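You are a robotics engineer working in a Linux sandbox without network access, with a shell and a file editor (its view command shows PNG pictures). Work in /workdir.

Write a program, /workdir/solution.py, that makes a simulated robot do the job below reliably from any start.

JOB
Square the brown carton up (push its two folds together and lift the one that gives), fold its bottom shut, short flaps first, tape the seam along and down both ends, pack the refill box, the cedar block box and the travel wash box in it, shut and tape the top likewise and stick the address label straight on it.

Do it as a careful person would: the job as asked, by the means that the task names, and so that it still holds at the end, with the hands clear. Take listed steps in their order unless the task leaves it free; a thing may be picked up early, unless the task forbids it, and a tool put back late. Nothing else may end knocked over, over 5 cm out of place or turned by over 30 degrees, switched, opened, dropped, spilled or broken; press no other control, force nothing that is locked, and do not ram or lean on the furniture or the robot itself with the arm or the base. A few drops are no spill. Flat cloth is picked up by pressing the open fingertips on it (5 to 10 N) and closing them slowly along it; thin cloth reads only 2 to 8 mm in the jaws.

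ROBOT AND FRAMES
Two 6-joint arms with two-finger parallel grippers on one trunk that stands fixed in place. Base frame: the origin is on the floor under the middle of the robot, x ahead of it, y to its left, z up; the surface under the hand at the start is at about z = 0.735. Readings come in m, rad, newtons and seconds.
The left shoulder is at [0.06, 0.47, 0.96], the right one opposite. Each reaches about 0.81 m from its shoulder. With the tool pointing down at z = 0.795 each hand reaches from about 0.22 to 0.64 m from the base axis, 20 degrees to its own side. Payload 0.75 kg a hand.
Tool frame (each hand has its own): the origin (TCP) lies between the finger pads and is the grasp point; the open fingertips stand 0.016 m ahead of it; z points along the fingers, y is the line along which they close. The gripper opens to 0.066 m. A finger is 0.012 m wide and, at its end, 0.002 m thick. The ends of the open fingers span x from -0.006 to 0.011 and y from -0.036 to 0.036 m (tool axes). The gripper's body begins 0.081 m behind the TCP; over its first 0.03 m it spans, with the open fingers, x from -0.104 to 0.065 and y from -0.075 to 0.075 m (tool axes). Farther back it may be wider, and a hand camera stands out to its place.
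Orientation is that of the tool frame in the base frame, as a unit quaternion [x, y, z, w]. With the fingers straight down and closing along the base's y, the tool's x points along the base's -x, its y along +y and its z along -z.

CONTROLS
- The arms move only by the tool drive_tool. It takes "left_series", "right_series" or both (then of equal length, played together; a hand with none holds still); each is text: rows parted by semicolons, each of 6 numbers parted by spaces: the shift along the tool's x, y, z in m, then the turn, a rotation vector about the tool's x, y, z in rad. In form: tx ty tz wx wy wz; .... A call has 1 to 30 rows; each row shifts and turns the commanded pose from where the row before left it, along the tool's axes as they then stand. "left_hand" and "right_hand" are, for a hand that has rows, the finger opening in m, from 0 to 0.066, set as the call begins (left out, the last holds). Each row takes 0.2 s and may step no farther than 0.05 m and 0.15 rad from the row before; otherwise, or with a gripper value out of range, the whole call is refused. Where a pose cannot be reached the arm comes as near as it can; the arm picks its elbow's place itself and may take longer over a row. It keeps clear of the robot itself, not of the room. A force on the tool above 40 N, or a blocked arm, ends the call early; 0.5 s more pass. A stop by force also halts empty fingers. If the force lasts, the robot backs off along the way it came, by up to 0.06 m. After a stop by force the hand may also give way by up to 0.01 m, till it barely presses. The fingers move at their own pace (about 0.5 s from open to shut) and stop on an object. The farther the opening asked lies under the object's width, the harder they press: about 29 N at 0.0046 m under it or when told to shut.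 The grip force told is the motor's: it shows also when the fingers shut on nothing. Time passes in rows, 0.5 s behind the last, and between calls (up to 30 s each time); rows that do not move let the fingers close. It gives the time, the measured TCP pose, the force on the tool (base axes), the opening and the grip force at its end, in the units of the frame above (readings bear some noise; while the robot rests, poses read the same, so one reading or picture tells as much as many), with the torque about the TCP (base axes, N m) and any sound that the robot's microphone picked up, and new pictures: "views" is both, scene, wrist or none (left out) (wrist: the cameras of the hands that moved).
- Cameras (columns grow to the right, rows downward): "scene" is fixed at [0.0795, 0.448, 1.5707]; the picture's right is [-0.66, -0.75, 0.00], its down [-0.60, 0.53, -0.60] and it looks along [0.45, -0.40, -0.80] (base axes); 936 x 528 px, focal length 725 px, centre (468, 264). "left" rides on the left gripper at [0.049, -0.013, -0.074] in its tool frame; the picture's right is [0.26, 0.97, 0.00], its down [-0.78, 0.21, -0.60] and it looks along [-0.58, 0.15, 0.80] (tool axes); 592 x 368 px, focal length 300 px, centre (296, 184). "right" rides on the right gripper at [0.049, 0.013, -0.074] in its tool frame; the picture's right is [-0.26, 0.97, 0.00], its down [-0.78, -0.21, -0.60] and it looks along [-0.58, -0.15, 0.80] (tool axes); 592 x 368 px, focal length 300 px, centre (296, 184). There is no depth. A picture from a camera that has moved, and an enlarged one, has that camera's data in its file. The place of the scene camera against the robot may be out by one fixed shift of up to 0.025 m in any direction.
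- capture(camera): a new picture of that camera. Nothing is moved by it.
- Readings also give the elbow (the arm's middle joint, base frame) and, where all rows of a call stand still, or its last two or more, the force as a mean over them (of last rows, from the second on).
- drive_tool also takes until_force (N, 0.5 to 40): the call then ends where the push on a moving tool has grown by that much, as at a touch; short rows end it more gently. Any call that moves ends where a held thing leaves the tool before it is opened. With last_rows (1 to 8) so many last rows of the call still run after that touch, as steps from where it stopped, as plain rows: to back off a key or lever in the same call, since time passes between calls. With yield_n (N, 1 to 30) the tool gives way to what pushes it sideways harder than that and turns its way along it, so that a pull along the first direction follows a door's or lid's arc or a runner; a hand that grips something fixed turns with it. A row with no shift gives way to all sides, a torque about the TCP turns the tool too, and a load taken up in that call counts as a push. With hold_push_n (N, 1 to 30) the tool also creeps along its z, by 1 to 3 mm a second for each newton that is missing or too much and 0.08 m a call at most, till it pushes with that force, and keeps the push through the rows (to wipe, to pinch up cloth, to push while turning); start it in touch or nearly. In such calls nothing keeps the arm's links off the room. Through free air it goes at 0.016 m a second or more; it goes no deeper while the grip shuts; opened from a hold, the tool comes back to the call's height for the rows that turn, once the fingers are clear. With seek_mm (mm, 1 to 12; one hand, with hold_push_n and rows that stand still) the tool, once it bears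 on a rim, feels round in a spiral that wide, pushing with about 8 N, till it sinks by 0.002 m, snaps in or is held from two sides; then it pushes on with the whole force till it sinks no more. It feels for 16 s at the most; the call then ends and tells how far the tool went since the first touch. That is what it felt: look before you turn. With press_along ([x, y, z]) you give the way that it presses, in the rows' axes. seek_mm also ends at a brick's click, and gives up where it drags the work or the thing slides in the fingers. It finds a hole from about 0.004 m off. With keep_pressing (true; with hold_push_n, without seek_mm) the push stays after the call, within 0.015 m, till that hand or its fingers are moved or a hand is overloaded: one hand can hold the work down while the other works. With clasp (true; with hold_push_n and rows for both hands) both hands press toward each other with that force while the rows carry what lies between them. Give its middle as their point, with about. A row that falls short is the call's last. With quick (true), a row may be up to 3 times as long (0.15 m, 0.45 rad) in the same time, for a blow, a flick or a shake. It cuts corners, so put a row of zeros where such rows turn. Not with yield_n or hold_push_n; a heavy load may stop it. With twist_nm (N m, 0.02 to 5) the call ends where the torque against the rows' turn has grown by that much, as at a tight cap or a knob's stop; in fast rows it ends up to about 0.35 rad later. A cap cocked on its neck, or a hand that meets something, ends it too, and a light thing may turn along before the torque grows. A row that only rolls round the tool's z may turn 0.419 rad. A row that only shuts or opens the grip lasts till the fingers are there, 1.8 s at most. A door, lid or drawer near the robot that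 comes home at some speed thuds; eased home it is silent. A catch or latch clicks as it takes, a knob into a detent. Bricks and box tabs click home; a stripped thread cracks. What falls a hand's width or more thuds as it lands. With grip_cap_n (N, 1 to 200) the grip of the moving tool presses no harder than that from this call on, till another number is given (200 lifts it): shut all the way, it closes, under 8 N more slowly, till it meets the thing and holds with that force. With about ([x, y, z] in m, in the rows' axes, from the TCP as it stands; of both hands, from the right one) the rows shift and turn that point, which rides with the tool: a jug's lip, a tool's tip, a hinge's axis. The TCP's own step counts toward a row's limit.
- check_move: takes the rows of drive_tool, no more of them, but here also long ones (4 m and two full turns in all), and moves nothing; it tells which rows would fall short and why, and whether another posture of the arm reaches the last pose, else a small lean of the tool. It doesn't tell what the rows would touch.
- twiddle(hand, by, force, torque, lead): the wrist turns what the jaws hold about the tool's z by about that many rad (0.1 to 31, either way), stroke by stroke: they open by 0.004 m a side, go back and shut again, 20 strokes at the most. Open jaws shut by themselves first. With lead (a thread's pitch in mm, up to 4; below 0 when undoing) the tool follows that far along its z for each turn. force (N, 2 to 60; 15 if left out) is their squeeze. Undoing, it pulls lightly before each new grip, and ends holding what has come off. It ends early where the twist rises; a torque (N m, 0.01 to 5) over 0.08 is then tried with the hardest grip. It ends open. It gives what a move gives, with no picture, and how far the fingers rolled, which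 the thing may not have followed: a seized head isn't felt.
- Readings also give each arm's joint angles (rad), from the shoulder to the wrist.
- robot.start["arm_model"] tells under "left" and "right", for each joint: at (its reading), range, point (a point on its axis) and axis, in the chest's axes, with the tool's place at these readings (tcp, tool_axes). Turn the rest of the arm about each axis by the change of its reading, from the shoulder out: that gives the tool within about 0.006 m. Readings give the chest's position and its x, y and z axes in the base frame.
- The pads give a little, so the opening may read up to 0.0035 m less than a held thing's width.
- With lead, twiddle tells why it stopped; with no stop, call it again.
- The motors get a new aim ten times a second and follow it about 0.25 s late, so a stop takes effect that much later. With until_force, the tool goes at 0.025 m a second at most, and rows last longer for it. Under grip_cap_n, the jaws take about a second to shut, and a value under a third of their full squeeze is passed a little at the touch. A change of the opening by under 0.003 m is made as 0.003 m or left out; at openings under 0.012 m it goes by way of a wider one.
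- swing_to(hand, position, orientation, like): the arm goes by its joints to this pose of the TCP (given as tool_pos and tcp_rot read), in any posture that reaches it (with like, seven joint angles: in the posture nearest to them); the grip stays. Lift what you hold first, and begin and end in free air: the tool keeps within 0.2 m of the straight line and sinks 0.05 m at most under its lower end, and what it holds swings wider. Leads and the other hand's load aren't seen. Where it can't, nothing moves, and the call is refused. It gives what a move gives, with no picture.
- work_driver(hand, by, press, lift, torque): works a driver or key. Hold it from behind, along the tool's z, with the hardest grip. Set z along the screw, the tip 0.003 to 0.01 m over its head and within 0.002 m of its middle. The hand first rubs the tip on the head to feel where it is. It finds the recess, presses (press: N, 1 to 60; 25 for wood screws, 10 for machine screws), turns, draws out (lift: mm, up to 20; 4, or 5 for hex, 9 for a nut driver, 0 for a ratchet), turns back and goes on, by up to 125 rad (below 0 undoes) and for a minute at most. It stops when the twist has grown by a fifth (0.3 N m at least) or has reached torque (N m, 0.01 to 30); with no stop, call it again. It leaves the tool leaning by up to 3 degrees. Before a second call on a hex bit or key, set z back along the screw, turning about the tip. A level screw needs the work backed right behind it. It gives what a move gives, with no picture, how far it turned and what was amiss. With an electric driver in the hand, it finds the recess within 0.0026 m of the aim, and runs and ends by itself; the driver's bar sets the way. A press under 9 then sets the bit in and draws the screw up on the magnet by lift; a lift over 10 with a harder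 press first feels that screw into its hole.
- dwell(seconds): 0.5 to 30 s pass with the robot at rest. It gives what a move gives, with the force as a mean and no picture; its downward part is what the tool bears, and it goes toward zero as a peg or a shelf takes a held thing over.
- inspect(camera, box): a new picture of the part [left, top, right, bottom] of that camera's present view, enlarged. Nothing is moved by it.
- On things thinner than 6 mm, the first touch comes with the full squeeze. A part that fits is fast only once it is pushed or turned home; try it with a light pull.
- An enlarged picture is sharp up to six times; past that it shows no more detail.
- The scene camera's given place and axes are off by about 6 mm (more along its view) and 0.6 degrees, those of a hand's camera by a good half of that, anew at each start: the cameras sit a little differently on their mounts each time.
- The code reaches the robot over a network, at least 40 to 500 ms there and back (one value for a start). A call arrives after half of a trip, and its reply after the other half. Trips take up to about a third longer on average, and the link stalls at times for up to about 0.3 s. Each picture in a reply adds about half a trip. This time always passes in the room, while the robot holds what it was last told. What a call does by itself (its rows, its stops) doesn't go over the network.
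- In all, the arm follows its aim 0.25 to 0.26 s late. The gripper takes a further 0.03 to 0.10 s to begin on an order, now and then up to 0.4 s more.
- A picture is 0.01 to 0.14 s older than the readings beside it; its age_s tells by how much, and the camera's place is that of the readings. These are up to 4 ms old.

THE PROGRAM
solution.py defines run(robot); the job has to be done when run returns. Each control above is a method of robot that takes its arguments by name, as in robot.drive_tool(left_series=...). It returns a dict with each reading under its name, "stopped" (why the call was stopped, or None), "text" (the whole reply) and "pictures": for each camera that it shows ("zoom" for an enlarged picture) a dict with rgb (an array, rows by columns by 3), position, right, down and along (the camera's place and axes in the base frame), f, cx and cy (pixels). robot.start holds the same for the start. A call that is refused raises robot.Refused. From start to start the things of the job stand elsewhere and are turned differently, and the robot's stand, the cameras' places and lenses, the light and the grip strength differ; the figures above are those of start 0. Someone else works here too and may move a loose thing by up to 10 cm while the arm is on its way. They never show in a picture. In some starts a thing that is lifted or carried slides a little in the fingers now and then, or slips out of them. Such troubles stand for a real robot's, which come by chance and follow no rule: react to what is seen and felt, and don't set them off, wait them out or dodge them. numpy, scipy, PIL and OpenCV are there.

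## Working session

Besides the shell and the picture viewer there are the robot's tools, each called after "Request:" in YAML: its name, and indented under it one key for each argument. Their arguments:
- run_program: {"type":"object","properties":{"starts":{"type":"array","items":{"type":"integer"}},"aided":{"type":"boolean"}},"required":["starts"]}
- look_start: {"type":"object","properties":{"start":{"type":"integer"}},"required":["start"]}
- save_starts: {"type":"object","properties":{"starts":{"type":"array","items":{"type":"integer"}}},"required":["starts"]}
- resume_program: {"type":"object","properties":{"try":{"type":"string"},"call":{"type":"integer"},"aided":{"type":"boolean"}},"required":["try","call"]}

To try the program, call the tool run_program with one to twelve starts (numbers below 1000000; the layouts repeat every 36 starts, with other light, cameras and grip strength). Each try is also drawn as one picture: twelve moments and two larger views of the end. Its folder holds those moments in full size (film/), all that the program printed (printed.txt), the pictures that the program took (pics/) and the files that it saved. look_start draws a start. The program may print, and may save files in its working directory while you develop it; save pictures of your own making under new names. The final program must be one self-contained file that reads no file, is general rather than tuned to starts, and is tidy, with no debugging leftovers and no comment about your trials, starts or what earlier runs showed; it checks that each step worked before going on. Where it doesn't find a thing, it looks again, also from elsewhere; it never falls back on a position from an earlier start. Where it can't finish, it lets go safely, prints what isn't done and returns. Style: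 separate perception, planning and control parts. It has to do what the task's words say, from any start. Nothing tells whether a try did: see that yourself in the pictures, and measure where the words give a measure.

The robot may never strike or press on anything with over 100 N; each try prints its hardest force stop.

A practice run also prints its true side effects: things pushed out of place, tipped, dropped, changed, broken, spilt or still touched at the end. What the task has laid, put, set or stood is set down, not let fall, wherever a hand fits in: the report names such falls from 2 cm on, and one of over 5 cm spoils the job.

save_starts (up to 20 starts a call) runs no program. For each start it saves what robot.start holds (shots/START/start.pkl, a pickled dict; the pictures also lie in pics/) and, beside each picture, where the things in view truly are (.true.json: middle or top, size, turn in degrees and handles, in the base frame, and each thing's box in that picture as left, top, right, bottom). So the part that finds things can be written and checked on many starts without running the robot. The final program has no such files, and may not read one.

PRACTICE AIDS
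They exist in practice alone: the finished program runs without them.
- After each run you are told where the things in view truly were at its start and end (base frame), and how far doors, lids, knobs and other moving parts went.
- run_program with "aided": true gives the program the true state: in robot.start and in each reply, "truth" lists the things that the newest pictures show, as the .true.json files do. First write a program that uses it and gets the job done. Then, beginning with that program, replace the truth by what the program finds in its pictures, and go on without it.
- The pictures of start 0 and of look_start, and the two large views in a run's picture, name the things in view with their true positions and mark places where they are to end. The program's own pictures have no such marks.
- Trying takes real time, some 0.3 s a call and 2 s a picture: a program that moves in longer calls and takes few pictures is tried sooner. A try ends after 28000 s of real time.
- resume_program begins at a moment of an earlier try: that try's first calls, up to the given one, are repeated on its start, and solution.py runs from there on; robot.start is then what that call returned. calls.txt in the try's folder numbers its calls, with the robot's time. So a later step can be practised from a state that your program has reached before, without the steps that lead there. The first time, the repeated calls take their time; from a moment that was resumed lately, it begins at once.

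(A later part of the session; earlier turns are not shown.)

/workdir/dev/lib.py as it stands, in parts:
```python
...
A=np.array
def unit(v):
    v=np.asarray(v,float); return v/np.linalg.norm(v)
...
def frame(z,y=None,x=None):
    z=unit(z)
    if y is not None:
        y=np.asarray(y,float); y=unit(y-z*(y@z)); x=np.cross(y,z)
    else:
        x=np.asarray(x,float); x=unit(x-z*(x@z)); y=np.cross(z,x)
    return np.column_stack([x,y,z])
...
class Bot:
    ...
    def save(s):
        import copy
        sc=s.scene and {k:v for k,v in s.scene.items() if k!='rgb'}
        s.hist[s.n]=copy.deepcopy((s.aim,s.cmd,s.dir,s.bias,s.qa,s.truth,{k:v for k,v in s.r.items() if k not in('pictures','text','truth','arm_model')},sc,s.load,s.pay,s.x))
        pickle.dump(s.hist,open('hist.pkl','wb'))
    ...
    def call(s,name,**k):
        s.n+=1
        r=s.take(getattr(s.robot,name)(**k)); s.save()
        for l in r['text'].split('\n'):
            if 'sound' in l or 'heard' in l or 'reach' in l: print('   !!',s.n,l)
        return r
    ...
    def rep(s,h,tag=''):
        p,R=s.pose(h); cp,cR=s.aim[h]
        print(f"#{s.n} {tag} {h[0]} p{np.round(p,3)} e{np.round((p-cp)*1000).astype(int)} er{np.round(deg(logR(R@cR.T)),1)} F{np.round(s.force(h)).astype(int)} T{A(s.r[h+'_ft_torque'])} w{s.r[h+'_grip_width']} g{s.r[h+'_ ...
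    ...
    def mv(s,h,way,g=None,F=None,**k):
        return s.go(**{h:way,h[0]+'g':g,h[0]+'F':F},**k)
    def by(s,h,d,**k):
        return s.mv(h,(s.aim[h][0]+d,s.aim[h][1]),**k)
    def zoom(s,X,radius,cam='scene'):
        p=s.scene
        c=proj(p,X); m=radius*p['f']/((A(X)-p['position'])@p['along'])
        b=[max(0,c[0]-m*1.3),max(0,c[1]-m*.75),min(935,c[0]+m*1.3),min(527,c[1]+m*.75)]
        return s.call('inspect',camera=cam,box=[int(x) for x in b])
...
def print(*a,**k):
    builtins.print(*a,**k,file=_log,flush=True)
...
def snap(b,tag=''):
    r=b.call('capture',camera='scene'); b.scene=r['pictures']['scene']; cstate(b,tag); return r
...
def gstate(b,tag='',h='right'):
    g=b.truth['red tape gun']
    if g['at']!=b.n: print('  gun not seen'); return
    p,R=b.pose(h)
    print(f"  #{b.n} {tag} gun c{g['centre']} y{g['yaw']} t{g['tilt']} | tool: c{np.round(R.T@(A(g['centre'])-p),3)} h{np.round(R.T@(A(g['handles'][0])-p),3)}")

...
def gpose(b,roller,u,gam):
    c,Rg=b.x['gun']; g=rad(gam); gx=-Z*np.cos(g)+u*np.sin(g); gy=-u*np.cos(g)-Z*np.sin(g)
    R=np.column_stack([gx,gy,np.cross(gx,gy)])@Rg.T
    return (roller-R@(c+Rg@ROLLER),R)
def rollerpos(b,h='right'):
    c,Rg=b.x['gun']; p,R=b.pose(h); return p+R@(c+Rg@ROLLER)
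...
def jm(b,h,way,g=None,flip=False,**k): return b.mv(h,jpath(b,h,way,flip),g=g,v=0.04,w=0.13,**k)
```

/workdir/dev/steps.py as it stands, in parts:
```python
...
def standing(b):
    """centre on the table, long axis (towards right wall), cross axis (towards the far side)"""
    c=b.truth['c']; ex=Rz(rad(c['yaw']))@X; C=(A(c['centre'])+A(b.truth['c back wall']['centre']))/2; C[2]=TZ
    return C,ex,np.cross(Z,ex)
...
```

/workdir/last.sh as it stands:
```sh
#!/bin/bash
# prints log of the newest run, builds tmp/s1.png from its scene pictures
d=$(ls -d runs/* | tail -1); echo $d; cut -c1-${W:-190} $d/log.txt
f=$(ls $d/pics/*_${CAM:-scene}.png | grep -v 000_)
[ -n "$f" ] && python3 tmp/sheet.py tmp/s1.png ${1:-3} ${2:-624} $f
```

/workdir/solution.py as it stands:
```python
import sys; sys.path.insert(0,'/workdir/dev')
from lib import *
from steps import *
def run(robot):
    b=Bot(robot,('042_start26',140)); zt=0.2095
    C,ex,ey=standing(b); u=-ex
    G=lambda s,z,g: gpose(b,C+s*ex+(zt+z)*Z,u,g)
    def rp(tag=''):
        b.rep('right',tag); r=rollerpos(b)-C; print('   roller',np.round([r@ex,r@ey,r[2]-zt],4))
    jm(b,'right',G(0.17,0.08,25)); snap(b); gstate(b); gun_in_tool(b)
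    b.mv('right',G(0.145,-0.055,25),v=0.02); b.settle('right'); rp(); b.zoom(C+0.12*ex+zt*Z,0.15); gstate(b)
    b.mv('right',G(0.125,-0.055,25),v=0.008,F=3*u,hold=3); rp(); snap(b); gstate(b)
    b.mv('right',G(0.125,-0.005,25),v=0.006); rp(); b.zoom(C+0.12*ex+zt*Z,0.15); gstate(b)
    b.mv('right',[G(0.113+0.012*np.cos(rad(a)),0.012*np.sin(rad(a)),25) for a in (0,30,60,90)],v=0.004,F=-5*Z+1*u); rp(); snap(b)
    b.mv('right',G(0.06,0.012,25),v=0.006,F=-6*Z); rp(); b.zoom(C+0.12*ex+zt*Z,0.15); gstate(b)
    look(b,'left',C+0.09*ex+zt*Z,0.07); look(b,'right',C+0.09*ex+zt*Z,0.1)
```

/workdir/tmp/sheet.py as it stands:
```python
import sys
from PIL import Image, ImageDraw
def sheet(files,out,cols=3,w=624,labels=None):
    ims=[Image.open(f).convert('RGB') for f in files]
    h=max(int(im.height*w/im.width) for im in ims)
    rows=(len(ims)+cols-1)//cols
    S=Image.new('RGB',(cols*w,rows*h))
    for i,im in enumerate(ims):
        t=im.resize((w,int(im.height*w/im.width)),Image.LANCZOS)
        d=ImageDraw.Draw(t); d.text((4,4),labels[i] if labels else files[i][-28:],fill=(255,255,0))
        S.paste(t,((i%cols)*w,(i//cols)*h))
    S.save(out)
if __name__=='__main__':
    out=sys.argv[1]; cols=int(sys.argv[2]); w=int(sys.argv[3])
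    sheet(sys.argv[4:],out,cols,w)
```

Request:
resume_program:
  try: "042_start26"
  call: 140
  aided: true

```text
start 26: the program crashed; ended at 197 s after 0 calls; force stops 0; side effects: parcel back bottom is still touched; parcel front bottom is still touched; parcel gun is still touched; picture: runs/043_start26/film.png
truly, at the start (base frame, m): brown carton middle [0.435, 0.12, 0.737], turned -90.0 degrees; refill box middle [0.344, 0.383, 0.755], turned -164.0 degrees; brown carton inside top [0.375, 0.12, 0.813], turned -90.0 degrees; cedar block box middle [0.652, 0.31, 0.75], turned 152.0 degrees; travel wash box middle [0.649, 0.154, 0.752], turned -96.0 degrees; address label middle [0.565, -0.275, 0.81], turned -90.0 degrees; brown carton back bottom flap middle [0.331, -0.03, 0.746], turned to 0.0 degrees (shut 90.0, open 0.0); brown carton back wall middle [0.435, -0.03, 0.746], turned to 178.0 degrees (shut 90.0, open 0.0); brown carton front bottom flap middle [0.331, 0.12, 0.737], turned to 0.0 degrees (shut 90.0, open 0.0); brown carton left bottom flap middle [0.335, 0.155, 0.743], turned to 0.0 degrees (shut 90.0, open 0.0); brown carton back top flap middle [0.539, -0.03, 0.746], turned to 0.0 degrees (shut 90.0, open 0.0); brown carton left wall middle [0.435, 0.155, 0.743], turned to 2.0 degrees (shut 90.0, open 0.0); red tape gun middle [0.383, -0.316, 0.764], turned -70.0 degrees; brown carton left top flap middle [0.535, 0.155, 0.743], turned to 0.0 degrees (shut 90.0, open 0.0); brown carton front top flap middle [0.539, 0.12, 0.737], turned to 0.0 degrees (shut 90.0, open 0.0); label feeder middle [0.591, -0.275, 0.772], turned -90.0 degrees
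truly, at the end (base frame, m): brown carton middle [0.315, -0.101, 0.876], turned -36.0 degrees; refill box middle [0.344, 0.383, 0.755], turned -164.0 degrees; brown carton inside top [0.36, -0.039, 0.936], turned -36.0 degrees; cedar block box middle [0.652, 0.31, 0.75], turned 152.0 degrees; travel wash box middle [0.649, 0.154, 0.752], turned -96.0 degrees; address label middle [0.565, -0.275, 0.81], turned -90.0 degrees; brown carton back bottom flap middle [0.388, -0.012, 0.943], turned to 88.6 degrees (shut 90.0, open 0.0); brown carton front bottom flap middle [0.337, -0.07, 0.942], turned to 90.4 degrees (shut 90.0, open 0.0); brown carton left bottom flap middle [0.302, 0.001, 0.937], turned to 91.9 degrees (shut 90.0, open 0.0); red tape gun middle [0.38, -0.369, 1.055], turned -68.0 degrees; brown carton right bottom flap middle [0.423, -0.083, 0.938], turned to 90.9 degrees (shut 90.0, open 0.0); brown carton back wall middle [0.41, 0.019, 0.876], turned to 92.6 degrees (shut 90.0, open 0.0); brown carton left wall middle [0.272, 0.024, 0.876], turned to 87.4 degrees (shut 90.0, open 0.0); brown carton left top flap middle [0.272, 0.024, 0.777], turned to 0.0 degrees (shut 90.0, open 0.0); brown carton front top flap middle [0.315, -0.102, 0.773], turned to -0.8 degrees (shut 90.0, open 0.0); brown carton right top flap middle [0.453, -0.106, 0.777], turned to -0.0 degrees (shut 90.0, open 0.0)
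truly, parts that move: brown carton back bottom flap turns from 90 (shut) to 0 (open) degrees: 0 at the start, 0 to 88.6 on the way, 88.6 at the end; brown carton back wall turns from 90 (shut) to 0 (open) degrees: 178 at the start, 92.6 to 178 on the way, 92.6 at the end; brown carton front bottom flap turns from 90 (shut) to 0 (open) degrees: 0 at the start, 0 to 90.4 on the way, 90.4 at the end; brown carton left bottom flap turns from 90 (shut) to 0 (open) degrees: 0 at the start, 0 to 91.9 on the way, 91.9 at the end; brown carton back top flap turns from 90 (shut) to 0 (open) degrees: 0 at the start, 0 to 0 on the way, 0 at the end; brown carton left wall turns from 90 (shut) to 0 (open) degrees: 2 at the start, 2 to 87.4 on the way, 87.4 at the end; brown carton left top flap turns from 90 (shut) to 0 (open) degrees: 0 at the start, 0 to 0 on the way, 0 at the end; brown carton front top flap turns from 90 (shut) to 0 (open) degrees: 0 at the start, -0.8 to 0 on the way, -0.8 at the end
Traceback (most recent call last):
  File "solution.py", line 10, in run
    jm(b,'right',G(0.17,0.08,25)); snap(b); gstate(b); gun_in_tool(b)
    ~~^^^^^^^^^^^^^^^^^^^^^^^^^^^
  File "/workdir/dev/lib.py", line 244, in jm
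    def jm(b,h,way,g=None,flip=False,**k): return b.mv(h,jpath(b,h,way,flip),g=g,v=0.04,w=0.13,**k)
                                                         ~~~~~^^^^^^^^^^^^^^
  File "/workdir/dev/lib.py", line 237, in jpath
    if q is None or (q<QLO).any() or (q>QHI).any(): raise ValueError(f'jm {h} {p} {q}')
                                                    ^^^^^^^^^^^^^^^^^^^^^^^^^^^^^^^^^^^
ValueError: jm right [ 0.5993 -0.1987  1.1891] None
```

```bash
cd /workdir && CAM='*' ./last.sh 2 800; d=$(ls -d runs/* | tail -1); ls $d/pics | grep png | tail -12
```

```text
runs/043_start26
180_scene.png
```

```bash
cd /workdir && sed -i 's/G(0.17,0.08,25)/G(0.16,0.04,15)/' solution.py && python3 dev/dry.py 042_start26 140
cat > last.sh <<'E'
#!/bin/bash
# prints log of the newest run, builds tmp/s1.png from the pictures taken after the resume point
d=$(ls -d runs/* | tail -1); echo $d; cut -c1-${W:-190} $d/log.txt; tail -1 $d/calls.txt
f=$(ls $d/pics/*.png | grep -E "_(${CAM:-scene|zoom|left|right})" | grep -v /000_ | tail -n +${FROM:-2} | tail -${N:-16})
[ -n "$f" ] && python3 tmp/sheet.py tmp/s1.png ${1:-3} ${2:-624} $f
E
```

```text
dry ok
```

Request:
resume_program:
  try: "042_start26"
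  call: 140
  aided: true

```text
start 26: the program crashed; ended at 216 s after 15 calls; force stops 0; side effects: parcel back bottom is still touched; parcel front bottom is still touched; parcel gun is still touched; picture: runs/044_start26/film.png
truly, at the start (base frame, m): brown carton middle [0.435, 0.12, 0.737], turned -90.0 degrees; refill box middle [0.344, 0.383, 0.755], turned -164.0 degrees; brown carton inside top [0.375, 0.12, 0.813], turned -90.0 degrees; cedar block box middle [0.652, 0.31, 0.75], turned 152.0 degrees; travel wash box middle [0.649, 0.154, 0.752], turned -96.0 degrees; address label middle [0.565, -0.275, 0.81], turned -90.0 degrees; brown carton back bottom flap middle [0.331, -0.03, 0.746], turned to 0.0 degrees (shut 90.0, open 0.0); brown carton back wall middle [0.435, -0.03, 0.746], turned to 178.0 degrees (shut 90.0, open 0.0); brown carton front bottom flap middle [0.331, 0.12, 0.737], turned to 0.0 degrees (shut 90.0, open 0.0); brown carton left bottom flap middle [0.335, 0.155, 0.743], turned to 0.0 degrees (shut 90.0, open 0.0); brown carton back top flap middle [0.539, -0.03, 0.746], turned to 0.0 degrees (shut 90.0, open 0.0); brown carton left wall middle [0.435, 0.155, 0.743], turned to 2.0 degrees (shut 90.0, open 0.0); red tape gun middle [0.383, -0.316, 0.764], turned -70.0 degrees; brown carton left top flap middle [0.535, 0.155, 0.743], turned to 0.0 degrees (shut 90.0, open 0.0); brown carton front top flap middle [0.539, 0.12, 0.737], turned to 0.0 degrees (shut 90.0, open 0.0); label feeder middle [0.591, -0.275, 0.772], turned -90.0 degrees
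truly, at the end (base frame, m): brown carton middle [0.315, -0.101, 0.876], turned -36.0 degrees; refill box middle [0.344, 0.383, 0.755], turned -164.0 degrees; brown carton inside top [0.36, -0.039, 0.936], turned -36.0 degrees; cedar block box middle [0.652, 0.31, 0.75], turned 152.0 degrees; travel wash box middle [0.649, 0.154, 0.752], turned -96.0 degrees; address label middle [0.565, -0.275, 0.81], turned -90.0 degrees; brown carton back bottom flap middle [0.388, -0.011, 0.943], turned to 88.7 degrees (shut 90.0, open 0.0); brown carton front bottom flap middle [0.337, -0.07, 0.942], turned to 90.4 degrees (shut 90.0, open 0.0); brown carton left bottom flap middle [0.302, 0.001, 0.937], turned to 91.9 degrees (shut 90.0, open 0.0); red tape gun middle [0.527, -0.169, 1.049], turned 148.0 degrees; brown carton right bottom flap middle [0.423, -0.083, 0.938], turned to 90.9 degrees (shut 90.0, open 0.0); brown carton back wall middle [0.41, 0.02, 0.876], turned to 92.6 degrees (shut 90.0, open 0.0); brown carton left wall middle [0.272, 0.025, 0.876], turned to 87.4 degrees (shut 90.0, open 0.0); brown carton right wall middle [0.453, -0.106, 0.876], turned to 87.4 degrees (shut 90.0, open 0.0); brown carton left top flap middle [0.272, 0.025, 0.776], turned to 0.0 degrees (shut 90.0, open 0.0); brown carton right top flap middle [0.453, -0.106, 0.777], turned to -0.0 degrees (shut 90.0, open 0.0)
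truly, parts that move: brown carton back bottom flap turns from 90 (shut) to 0 (open) degrees: 0 at the start, 0 to 88.7 on the way, 88.7 at the end; brown carton back wall turns from 90 (shut) to 0 (open) degrees: 178 at the start, 92.6 to 178 on the way, 92.6 at the end; brown carton front bottom flap turns from 90 (shut) to 0 (open) degrees: 0 at the start, 0 to 90.4 on the way, 90.4 at the end; brown carton left bottom flap turns from 90 (shut) to 0 (open) degrees: 0 at the start, 0 to 91.9 on the way, 91.9 at the end; brown carton back top flap turns from 90 (shut) to 0 (open) degrees: 0 at the start, 0 to 0 on the way, 0 at the end; brown carton left wall turns from 90 (shut) to 0 (open) degrees: 2 at the start, 2 to 87.4 on the way, 87.4 at the end; brown carton left top flap turns from 90 (shut) to 0 (open) degrees: 0 at the start, 0 to 0 on the way, 0 at the end; brown carton front top flap turns from 90 (shut) to 0 (open) degrees: 0 at the start, -0.8 to 0 on the way, -0.8 at the end
Traceback (most recent call last):
  File "solution.py", line 16, in run
    look(b,'left',C+0.09*ex+zt*Z,0.07); look(b,'right',C+0.09*ex+zt*Z,0.1)
    ~~~~^^^^^^^^^^^^^^^^^^^^^^^^^^^^^^
  File "/workdir/dev/lib.py", line 227, in look
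    return b.call('inspect',camera=h,box=[int(x) for x in (max(0,c[0]-m*1.25),max(0,c[1]-m*.78),min(591,c[0]+m*1.25),min(367,c[1]+m*.78))])
           ~~~~~~^^^^^^^^^^^^^^^^^^^^^^^^^^^^^^^^^^^^^^^^^^^^^^^^^^^^^^^^^^^^^^^^^^^^^^^^^^^^^^^^^^^^^^^^^^^^^^^^^^^^^^^^^^^^^^^^^^^^^^^^^^
  File "/workdir/dev/lib.py", line 96, in call
    r=s.take(getattr(s.robot,name)(**k)); s.save()
             ~~~~~~~~~~~~~~~~~~~~~^^^^^
Refused: the box must be [left, top, right, bottom]
```

```bash
cd /workdir && ./last.sh 2 800
```

```text
runs/044_start26
  #142  C[0.315, -0.101, 0.876] y-36.0 t90 bbf=88.6 bw=92.6 fbf=90.4 ftf=-0.8 lbf=91.9 lw=87.4 rbf=90.9
  #142  gun c[0.559, -0.189, 1.105] y136.0 t92 | tool: c[ 0.053 -0.015  0.032] h[-0.009  0.006 -0.037]
  gun in tool [ 0.0532 -0.017   0.0324] theta 48.216950136840616
#145  r p[ 0.585 -0.18   1.055] e[ 0  0 -2] er[-0.1  0.5 -0.1] F[-2  0 -7] T[ 0.12 -0.18  0.01] w0.0217 g25 
   roller [ 0.1442 -0.0003 -0.0563]
  #146  gun c[0.566, -0.188, 0.994] y146.0 t89 | tool: c[ 0.053 -0.017  0.033] h[-0.009  0.004 -0.035]
#147  r p[ 0.567 -0.163  1.053] e[-1  5 -5] er[-0.4  0.5  0.2] F[12  2 -2] T[-0.16 -0.27  0.12] w0.0217 g25 
   roller [ 0.121   0.0013 -0.0593]
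  #148  C[0.315, -0.101, 0.876] y-36.0 t90 bbf=88.6 bw=92.6 fbf=90.4 ftf=-0.8 lbf=91.9 lw=87.4 rbf=90.9 rw=87.4
  #148  gun c[0.549, -0.172, 0.991] y147.0 t89 | tool: c[ 0.053 -0.018  0.033] h[-0.01   0.004 -0.035]
#149  r p[ 0.567 -0.162  1.105] e[-1  6 -3] er[-0.3  0.9  0.1] F[-10  -5  -9] T[-0.08 -0.41  0.03] w0.0217 g25 
   roller [ 0.1193  0.0017 -0.0063]
  #150  gun c[0.548, -0.171, 1.043] y147.0 t89 | tool: c[ 0.053 -0.018  0.033] h[-0.008  0.006 -0.035]
#151  r p[ 0.564 -0.162  1.11 ] e[  5  -1 -14] er[-1.2  0.5  0.1] F[14  3  0] T[ 0.   -0.06  0.04] w0.0217 g25 
   roller [ 0.1191 -0.0019 -0.0021]
  #152  C[0.315, -0.101, 0.876] y-36.0 t90 bbf=88.6 bw=92.6 fbf=90.4 ftf=-0.8 lbf=91.9 lw=87.4 rbf=90.9 rw=87.4
   !! 153 heard: rip
#153  r p[ 0.539 -0.156  1.111] e[ 24 -27 -13] er[-2.8 -2.  -1.7] F[15  0 -1] T[-0.49 -0.9   0.06] w0.0224 g25 
   roller [ 0.1042 -0.0074 -0.0073]
  #154  gun c[0.527, -0.169, 1.049] y148.0 t89 | tool: c[ 0.051 -0.021  0.033] h[-0.009  0.008 -0.034]
154 215.9 s inspect
```

View /workdir/tmp/s1.png

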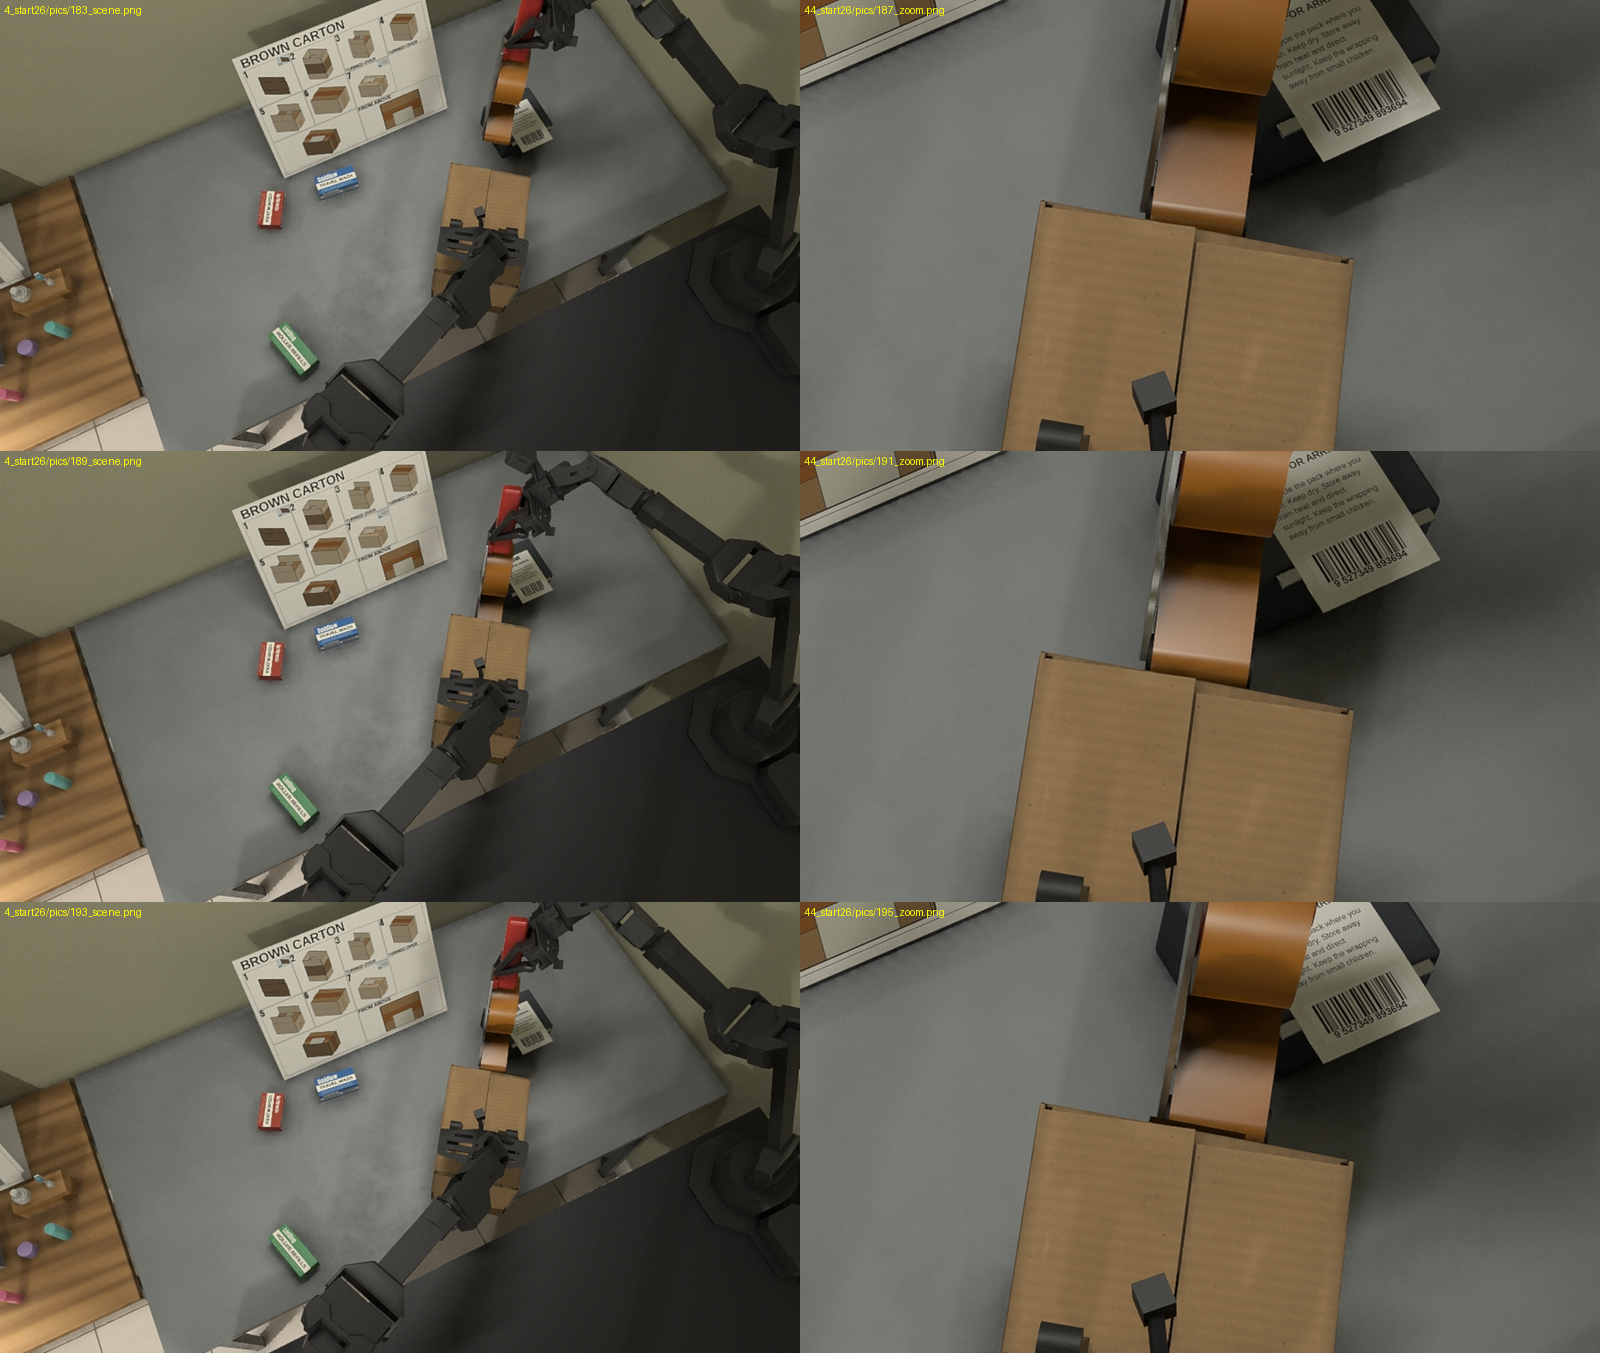

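```bash
cd /workdir && python3 - <<'E'
from PIL import Image
im=Image.open('runs/044_start26/film.png'); print(im.size)
w,h=im.size
im.crop((0,int(h*0.55),w,h)).save('tmp/s2.png')
im=Image.open('runs/044_start26/pics/195_zoom.png'); im.crop((330,150,650,330)).resize((1280,720),Image.LANCZOS).save('tmp/s3.png')
E
```

```text
(1280, 1000)
```

View /workdir/tmp/s2.png

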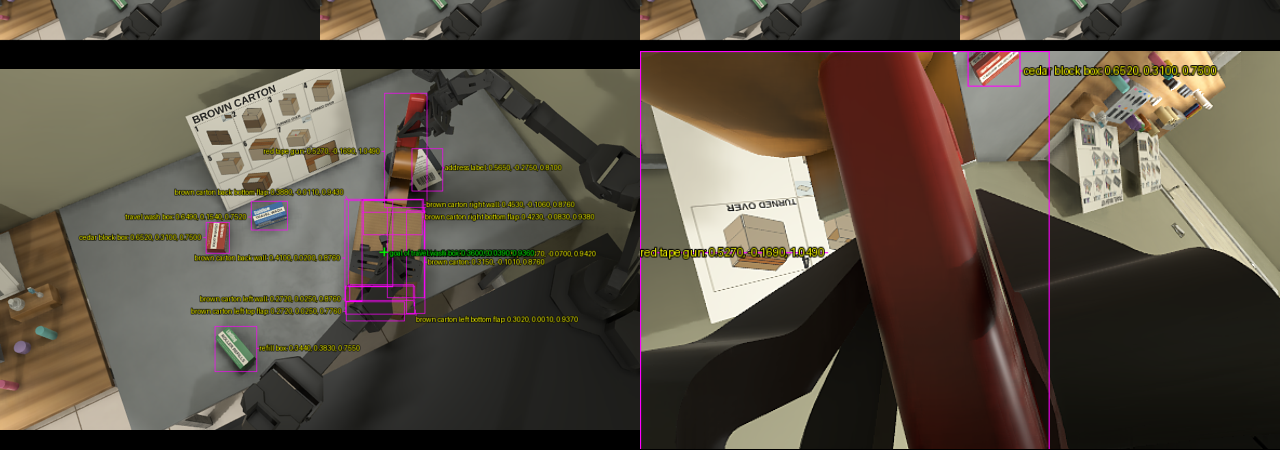

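```bash
cd /workdir && cat > solution.py <<'E'
import sys; sys.path.insert(0,'/workdir/dev')
from lib import *
from steps import *
def run(robot):
    b=Bot(robot,('044_start26',150)); zt=0.2095
    C,ex,ey=standing(b); u=-ex
    G=lambda s,z,g: gpose(b,C+s*ex+(zt+z)*Z,u,g)
    def rp(tag=''):
        b.rep('right',tag); r=rollerpos(b)-C; print('   roller',np.round([r@ex,r@ey,r[2]-zt],4))
    zm=lambda: b.zoom(C+0.09*ex+zt*Z,0.1)
    b.mv('right',G(0.122,0.025,25),v=0.006,F=0*u); rp(); zm()
    b.mv('right',G(0.10,0.022,25),v=0.006); rp(); zm()
    b.mv('right',G(0.10,0.012,25),v=0.004,F=-5*Z); rp(); zm()
    b.mv('right',G(0.06,0.012,25),v=0.006,F=-5*Z+3*u); rp(); zm(); gstate(b)
    b.mv('right',G(0.03,0.012,25),v=0.006); rp(); zm(); b.call('capture',camera='left')
E
python3 dev/dry.py 044_start26 150
```

```text
dry ok
```

Request:
resume_program:
  try: "044_start26"
  call: 150
  aided: true

```text
start 26: the program ran to its end; ended at 221 s after 11 calls; force stops 0; side effects: parcel front bottom is still touched; parcel gun is still touched; picture: runs/045_start26/film.png
truly, at the start (base frame, m): brown carton middle [0.435, 0.12, 0.737], turned -90.0 degrees; refill box middle [0.344, 0.383, 0.755], turned -164.0 degrees; brown carton inside top [0.375, 0.12, 0.813], turned -90.0 degrees; cedar block box middle [0.652, 0.31, 0.75], turned 152.0 degrees; travel wash box middle [0.649, 0.154, 0.752], turned -96.0 degrees; address label middle [0.565, -0.275, 0.81], turned -90.0 degrees; brown carton back bottom flap middle [0.331, -0.03, 0.746], turned to 0.0 degrees (shut 90.0, open 0.0); brown carton back wall middle [0.435, -0.03, 0.746], turned to 178.0 degrees (shut 90.0, open 0.0); brown carton front bottom flap middle [0.331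, 0.12, 0.737], turned to 0.0 degrees (shut 90.0, open 0.0); brown carton left bottom flap middle [0.335, 0.155, 0.743], turned to 0.0 degrees (shut 90.0, open 0.0); brown carton back top flap middle [0.539, -0.03, 0.746], turned to 0.0 degrees (shut 90.0, open 0.0); brown carton left wall middle [0.435, 0.155, 0.743], turned to 2.0 degrees (shut 90.0, open 0.0); red tape gun middle [0.383, -0.316, 0.764], turned -70.0 degrees; brown carton left top flap middle [0.535, 0.155, 0.743], turned to 0.0 degrees (shut 90.0, open 0.0); brown carton front top flap middle [0.539, 0.12, 0.737], turned to 0.0 degrees (shut 90.0, open 0.0); label feeder middle [0.591, -0.275, 0.772], turned -90.0 degrees
truly, at the end (base frame, m): brown carton middle [0.315, -0.101, 0.876], turned -36.0 degrees; refill box middle [0.344, 0.383, 0.755], turned -164.0 degrees; brown carton inside top [0.36, -0.039, 0.936], turned -36.0 degrees; cedar block box middle [0.652, 0.31, 0.75], turned 152.0 degrees; travel wash box middle [0.649, 0.154, 0.752], turned -96.0 degrees; address label middle [0.565, -0.275, 0.81], turned -90.0 degrees; brown carton back bottom flap middle [0.388, -0.011, 0.942], turned to 90.3 degrees (shut 90.0, open 0.0); brown carton front bottom flap middle [0.337, -0.07, 0.942], turned to 90.4 degrees (shut 90.0, open 0.0); brown carton left bottom flap middle [0.302, 0.001, 0.937], turned to 91.9 degrees (shut 90.0, open 0.0); red tape gun middle [0.465, -0.108, 1.061], turned 147.0 degrees; brown carton right bottom flap middle [0.423, -0.083, 0.938], turned to 90.9 degrees (shut 90.0, open 0.0); brown carton back wall middle [0.41, 0.02, 0.876], turned to 92.6 degrees (shut 90.0, open 0.0); brown carton left wall middle [0.272, 0.025, 0.876], turned to 87.4 degrees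 (shut 90.0, open 0.0); brown carton right wall middle [0.453, -0.106, 0.876], turned to 87.4 degrees (shut 90.0, open 0.0); brown carton left top flap middle [0.272, 0.025, 0.777], turned to 0.0 degrees (shut 90.0, open 0.0); label feeder middle [0.591, -0.275, 0.772], turned -90.0 degrees
truly, parts that move: brown carton back bottom flap turns from 90 (shut) to 0 (open) degrees: 0 at the start, 0 to 90.3 on the way, 90.3 at the end; brown carton back wall turns from 90 (shut) to 0 (open) degrees: 178 at the start, 92.6 to 178 on the way, 92.6 at the end; brown carton front bottom flap turns from 90 (shut) to 0 (open) degrees: 0 at the start, 0 to 90.4 on the way, 90.4 at the end; brown carton left bottom flap turns from 90 (shut) to 0 (open) degrees: 0 at the start, 0 to 91.9 on the way, 91.9 at the end; brown carton back top flap turns from 90 (shut) to 0 (open) degrees: 0 at the start, 0 to 0 on the way, 0 at the end; brown carton left wall turns from 90 (shut) to 0 (open) degrees: 2 at the start, 2 to 87.4 on the way, 87.4 at the end; brown carton left top flap turns from 90 (shut) to 0 (open) degrees: 0 at the start, 0 to 0 on the way, 0 at the end; brown carton front top flap turns from 90 (shut) to 0 (open) degrees: 0 at the start, -0.8 to 0 on the way, -0.8 at the end
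```

```bash
cd /workdir && ./last.sh 2 800
```

```text
runs/045_start26
#151  r p[ 0.567 -0.163  1.136] e[ 1  2 -1] er[-0.3  0.2 -0. ] F[-11  -4 -10] T[ 0.12 -0.14  0.02] w0.0217 g25 
   roller [0.1214 0.0017 0.0239]
#153  r p[ 0.553 -0.156  1.131] e[ 5 -3 -3] er[-0.5  0.2 -0.5] F[12  3  2] T[0.06 0.04 0.  ] w0.0217 g25 
   roller [0.1065 0.     0.0187]
   !! 155 heard: rip
#155  r p[ 0.552 -0.155  1.123] e[ 4 -3 -1] er[-0.1 -0.3 -0.2] F[10  3  4] T[ 0.2   0.43 -0.03] w0.0217 g25 
   roller [0.1059 0.0009 0.0099]
   !! 157 heard: rip
#157  r p[ 0.51  -0.122  1.121] e[-5  7 -4] er[-0.1  0.5  0.7] F[9 4 3] T[0.2  0.24 0.12] w0.0217 g25 
   roller [0.0507 0.     0.0091]
  #158  gun c[0.489, -0.127, 1.061] y146.0 t90 | tool: c[ 0.052 -0.013  0.034] h[-0.01   0.003 -0.035]
#159  r p[ 0.486 -0.103  1.121] e[-5  9 -4] er[-0.3  0.6  1.1] F[9 4 2] T[0.2  0.26 0.1 ] w0.0217 g25 
   roller [0.0205 0.0003 0.0091]
161 221.1 s capture
```

View /workdir/tmp/s1.png

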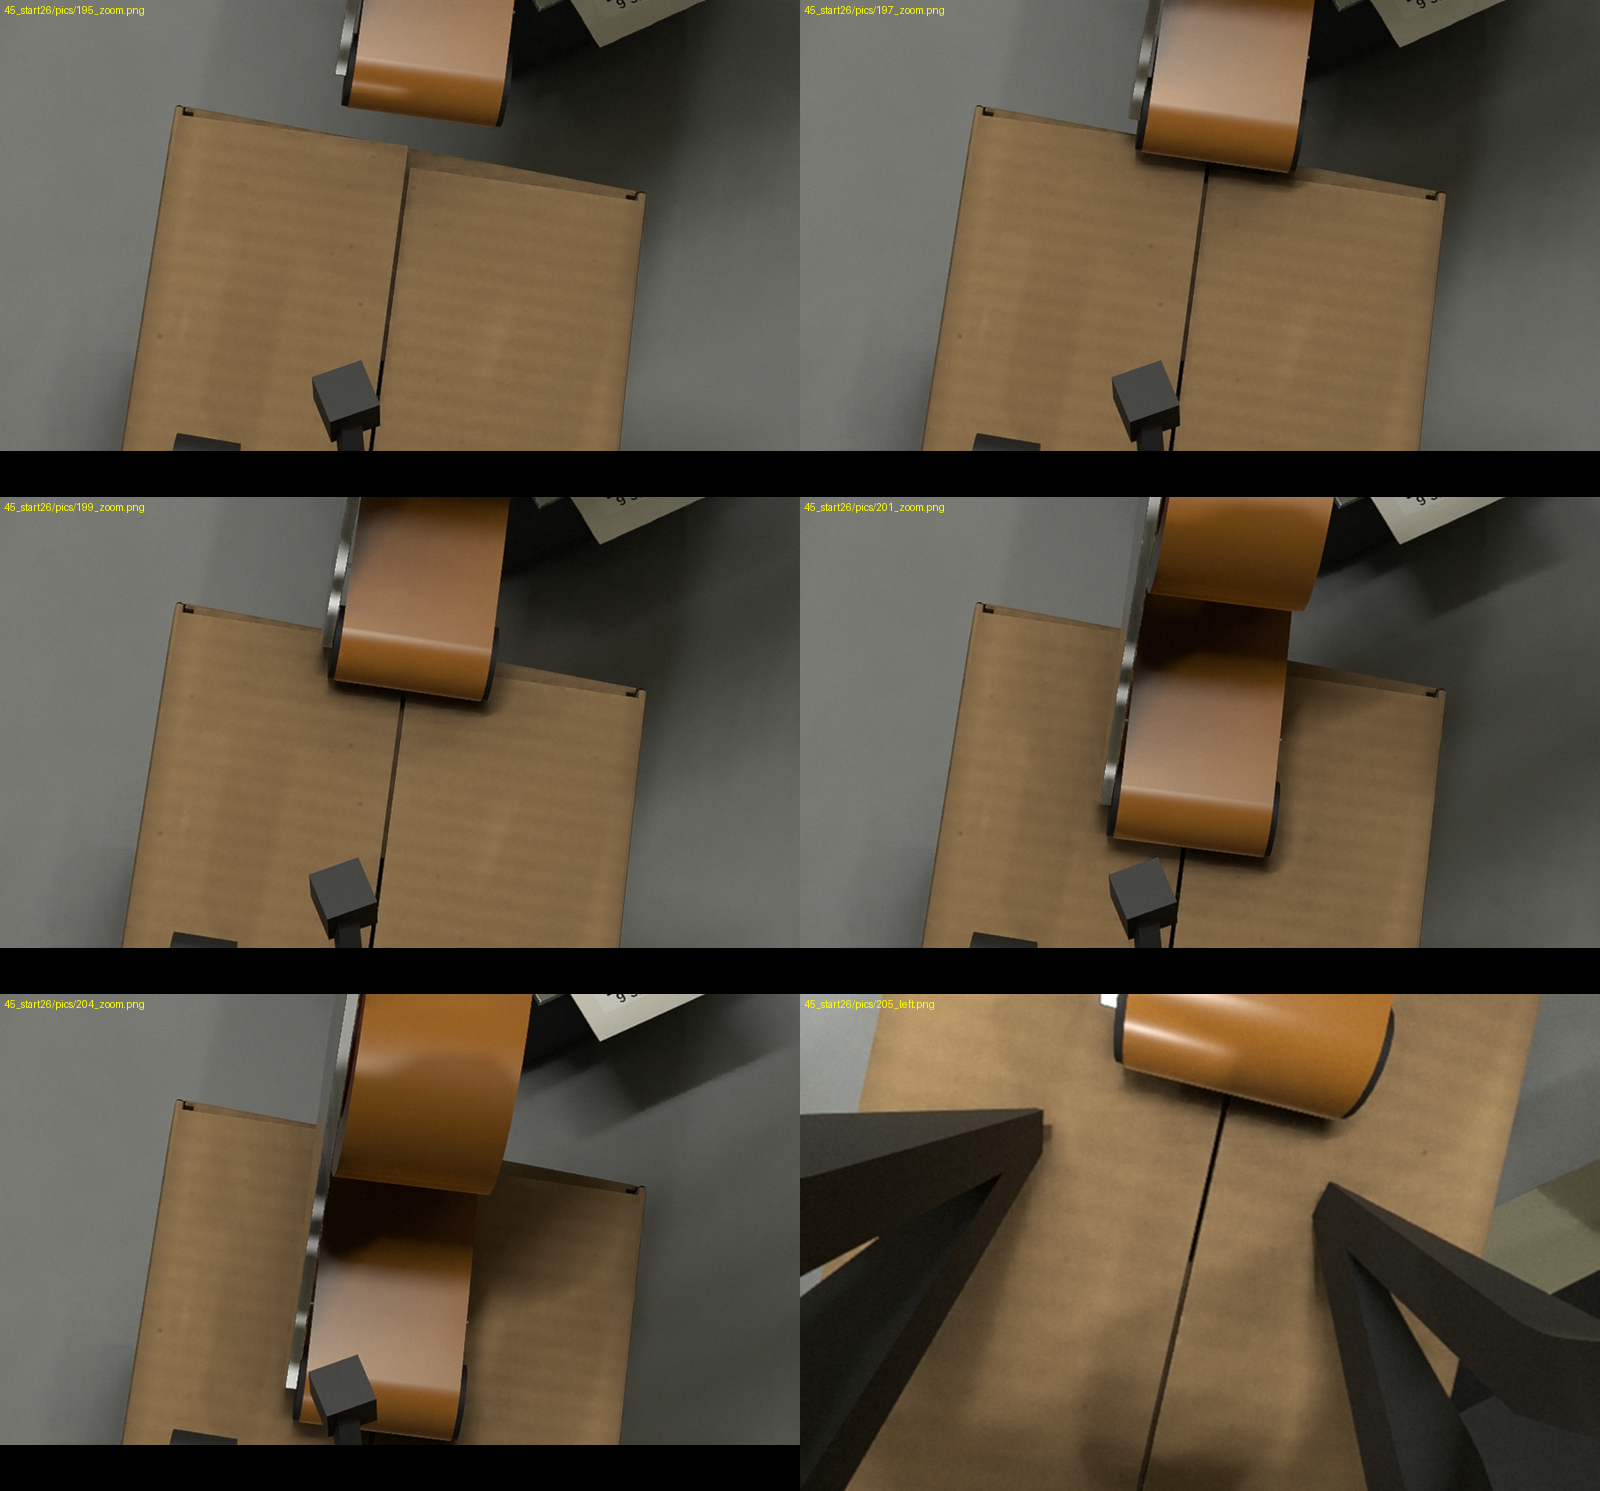

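```bash
cd /workdir && cat >> dev/lib.py <<'E'
CAMS={'left':(A([0.049,-0.013,-0.074]),A([0.26,0.97,0]),A([-0.78,0.21,-0.60]),A([-0.58,0.15,0.80])),'right':(A([0.049,0.013,-0.074]),A([-0.26,0.97,0]),A([-0.78,-0.21,-0.60]),A([-0.58,-0.15,0.80]))}
def campose(h,eye,target,up=Z,v=90):
    c,r,d,a=CAMS[h]; w=unit(a+d*(v-184)/300); R=frame(A(target)-eye,x=up)@frame(w,x=-d).T
    return (A(eye)-R@c,R)
E
cat > solution.py <<'E'
import sys; sys.path.insert(0,'/workdir/dev')
from lib import *
from steps import *
def run(robot):
    b=Bot(robot,('045_start26',161)); zt=0.2095
    C,ex,ey=standing(b); u=-ex
    G=lambda s,z,g: gpose(b,C+s*ex+(zt+z)*Z,u,g)
    def rp(tag=''):
        b.rep('right',tag); r=rollerpos(b)-C; print('   roller',np.round([r@ex,r@ey,r[2]-zt],4))
    zm=lambda: b.zoom(C-0.05*ex+zt*Z,0.16)
    b.by('left',0.04*Z-0.03*ex,F=0*Z,v=0.01); snap(b)
    b.by('left',0.2*Y+0.03*Z)
    jm(b,'left',campose('left',A([0.36,0.26,0.98]),C-0.08*ex+zt*Z)); b.call('capture',camera='left')
    b.mv('right',[G(-0.03,0.012,0),G(-0.10,0.012,-25)],v=0.008,w=0.05); rp(); zm(); b.call('capture',camera='left'); gstate(b)
    b.mv('right',[G(-0.113,0.012,-35),G(-0.123,0.006,-42)],v=0.004,w=0.05,F=-3*Z); rp()
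    b.mv('right',[G(-0.125,-0.005,-45)],v=0.004,w=0.05,F=-2*Z+5*ex); rp(); zm(); b.call('capture',camera='left')
    b.mv('right',[G(-0.125,-0.065,-45)],v=0.006,w=0.05); rp(); zm(); b.call('capture',camera='left')
    b.mv('right',[G(-0.130,-0.07,-20)],v=0.006,w=0.05); rp(); zm(); b.call('capture',camera='left')
E
python3 dev/dry.py 045_start26 161
```

```text
dry ok
```

Request:
resume_program:
  try: "045_start26"
  call: 161
  aided: true

```text
start 26: the program ran to its end; ended at 261 s after 20 calls; force stops 0; side effects: parcel gun is still touched; picture: runs/046_start26/film.png
truly, at the start (base frame, m): brown carton middle [0.435, 0.12, 0.737], turned -90.0 degrees; refill box middle [0.344, 0.383, 0.755], turned -164.0 degrees; brown carton inside top [0.375, 0.12, 0.813], turned -90.0 degrees; cedar block box middle [0.652, 0.31, 0.75], turned 152.0 degrees; travel wash box middle [0.649, 0.154, 0.752], turned -96.0 degrees; address label middle [0.565, -0.275, 0.81], turned -90.0 degrees; brown carton back bottom flap middle [0.331, -0.03, 0.746], turned to 0.0 degrees (shut 90.0, open 0.0); brown carton back wall middle [0.435, -0.03, 0.746], turned to 178.0 degrees (shut 90.0, open 0.0); brown carton front bottom flap middle [0.331, 0.12, 0.737], turned to 0.0 degrees (shut 90.0, open 0.0); brown carton left bottom flap middle [0.335, 0.155, 0.743], turned to 0.0 degrees (shut 90.0, open 0.0); brown carton back top flap middle [0.539, -0.03, 0.746], turned to 0.0 degrees (shut 90.0, open 0.0); brown carton left wall middle [0.435, 0.155, 0.743], turned to 2.0 degrees (shut 90.0, open 0.0); red tape gun middle [0.383, -0.316, 0.764], turned -70.0 degrees; brown carton left top flap middle [0.535, 0.155, 0.743], turned to 0.0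 degrees (shut 90.0, open 0.0); brown carton front top flap middle [0.539, 0.12, 0.737], turned to 0.0 degrees (shut 90.0, open 0.0); label feeder middle [0.591, -0.275, 0.772], turned -90.0 degrees
truly, at the end (base frame, m): brown carton middle [0.345, -0.127, 0.876], turned -34.0 degrees; refill box middle [0.344, 0.383, 0.755], turned -164.0 degrees; brown carton inside top [0.388, -0.063, 0.936], turned -34.0 degrees; cedar block box middle [0.652, 0.31, 0.75], turned 152.0 degrees; travel wash box middle [0.649, 0.154, 0.752], turned -96.0 degrees; address label middle [0.565, -0.275, 0.81], turned -90.0 degrees; red tape gun middle [0.264, 0.04, 1.02], turned -41.0 degrees; brown carton left bottom flap middle [0.329, -0.025, 0.937], turned to 91.9 degrees (shut 90.0, open 0.0); brown carton left wall middle [0.299, -0.002, 0.876], turned to 87.4 degrees (shut 90.0, open 0.0); brown carton back wall middle [0.437, -0.004, 0.876], turned to 92.6 degrees (shut 90.0, open 0.0); brown carton back bottom flap middle [0.415, -0.035, 0.942], turned to 90.3 degrees (shut 90.0, open 0.0); brown carton left top flap middle [0.299, -0.002, 0.777], turned to 0.0 degrees (shut 90.0, open 0.0); brown carton front bottom flap middle [0.366, -0.095, 0.942], turned to 90.3 degrees (shut 90.0, open 0.0); brown carton back top flap middle [0.437, -0.004, 0.773], turned to 0.7 degrees (shut 90.0, open 0.0); brown carton right bottom flap middle [0.453, -0.105, 0.938], turned to 90.9 degrees (shut 90.0, open 0.0); brown carton right top flap middle [0.483, -0.128, 0.777], turned to 0.0 degrees (shut 90.0, open 0.0)
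truly, parts that move: brown carton back bottom flap turns from 90 (shut) to 0 (open) degrees: 0 at the start, 0 to 90.3 on the way, 90.3 at the end; brown carton back wall turns from 90 (shut) to 0 (open) degrees: 178 at the start, 92.6 to 178 on the way, 92.6 at the end; brown carton front bottom flap turns from 90 (shut) to 0 (open) degrees: 0 at the start, 0 to 90.4 on the way, 90.3 at the end; brown carton left bottom flap turns from 90 (shut) to 0 (open) degrees: 0 at the start, 0 to 91.9 on the way, 91.9 at the end; brown carton back top flap turns from 90 (shut) to 0 (open) degrees: 0 at the start, 0 to 1.8 on the way, 0.7 at the end; brown carton left wall turns from 90 (shut) to 0 (open) degrees: 2 at the start, 2 to 87.4 on the way, 87.4 at the end; brown carton left top flap turns from 90 (shut) to 0 (open) degrees: 0 at the start, 0 to 0 on the way, 0 at the end; brown carton front top flap turns from 90 (shut) to 0 (open) degrees: 0 at the start, 0 to 0.7 on the way, 0.7 at the end
```

```bash
cd /workdir && ./last.sh 3 620
```

```text
runs/046_start26
  #163  C[0.308, -0.094, 0.876] y-37.0 t90 bbf=90.3 bw=92.6 fbf=90.3 lbf=91.9 lw=87.4 rbf=90.9
   !! 168 heard: snap, rip, rip
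   !! 169 heard: rip
#169  r p[0.232 0.074 1.152] e[-17   9  -1] er[1.3 0.3 0.2] F[-1 -9 -5] T[0.17 0.05 0.04] w0.0217 g25 
   roller [-0.1224  0.0009  0.0101]
  #171  gun c[0.243, 0.047, 1.102] y-35.0 t89 | tool: c[ 0.049 -0.002  0.031] h[-0.014  0.012 -0.039]
#172  r p[0.18  0.114 1.118] e[-5  3 -5] er[ 0.2 -0.7 -0.7] F[  1 -12  -8] T[0.32 0.29 0.02] w0.0217 g25 
   roller [-0.128  -0.0004  0.0016]
#173  r p[0.188 0.115 1.106] e[11 -2  0] er[-0.7 -1.6 -1.6] F[ 0  1 -2] T[0.32 0.36 0.06] w0.0217 g25 
   roller [-0.1099  0.0024 -0.0014]
#176  r p[0.189 0.116 1.039] e[13 -1 -7] er[-2.1 -2.  -1.2] F[-2 14 -2] T[ 0.21  0.29 -0.06] w0.0217 g25 
   roller [-0.1064  0.0025 -0.0658]
#179  r p[0.256 0.069 1.071] e[18 -3 -4] er[-2.7 -3.  -1.1] F[ 1  9 -2] T[ 0.18  0.13 -0.11] w0.0217 g25 
   roller [-0.1003  0.0053 -0.0709]
181 261.3 s capture
```

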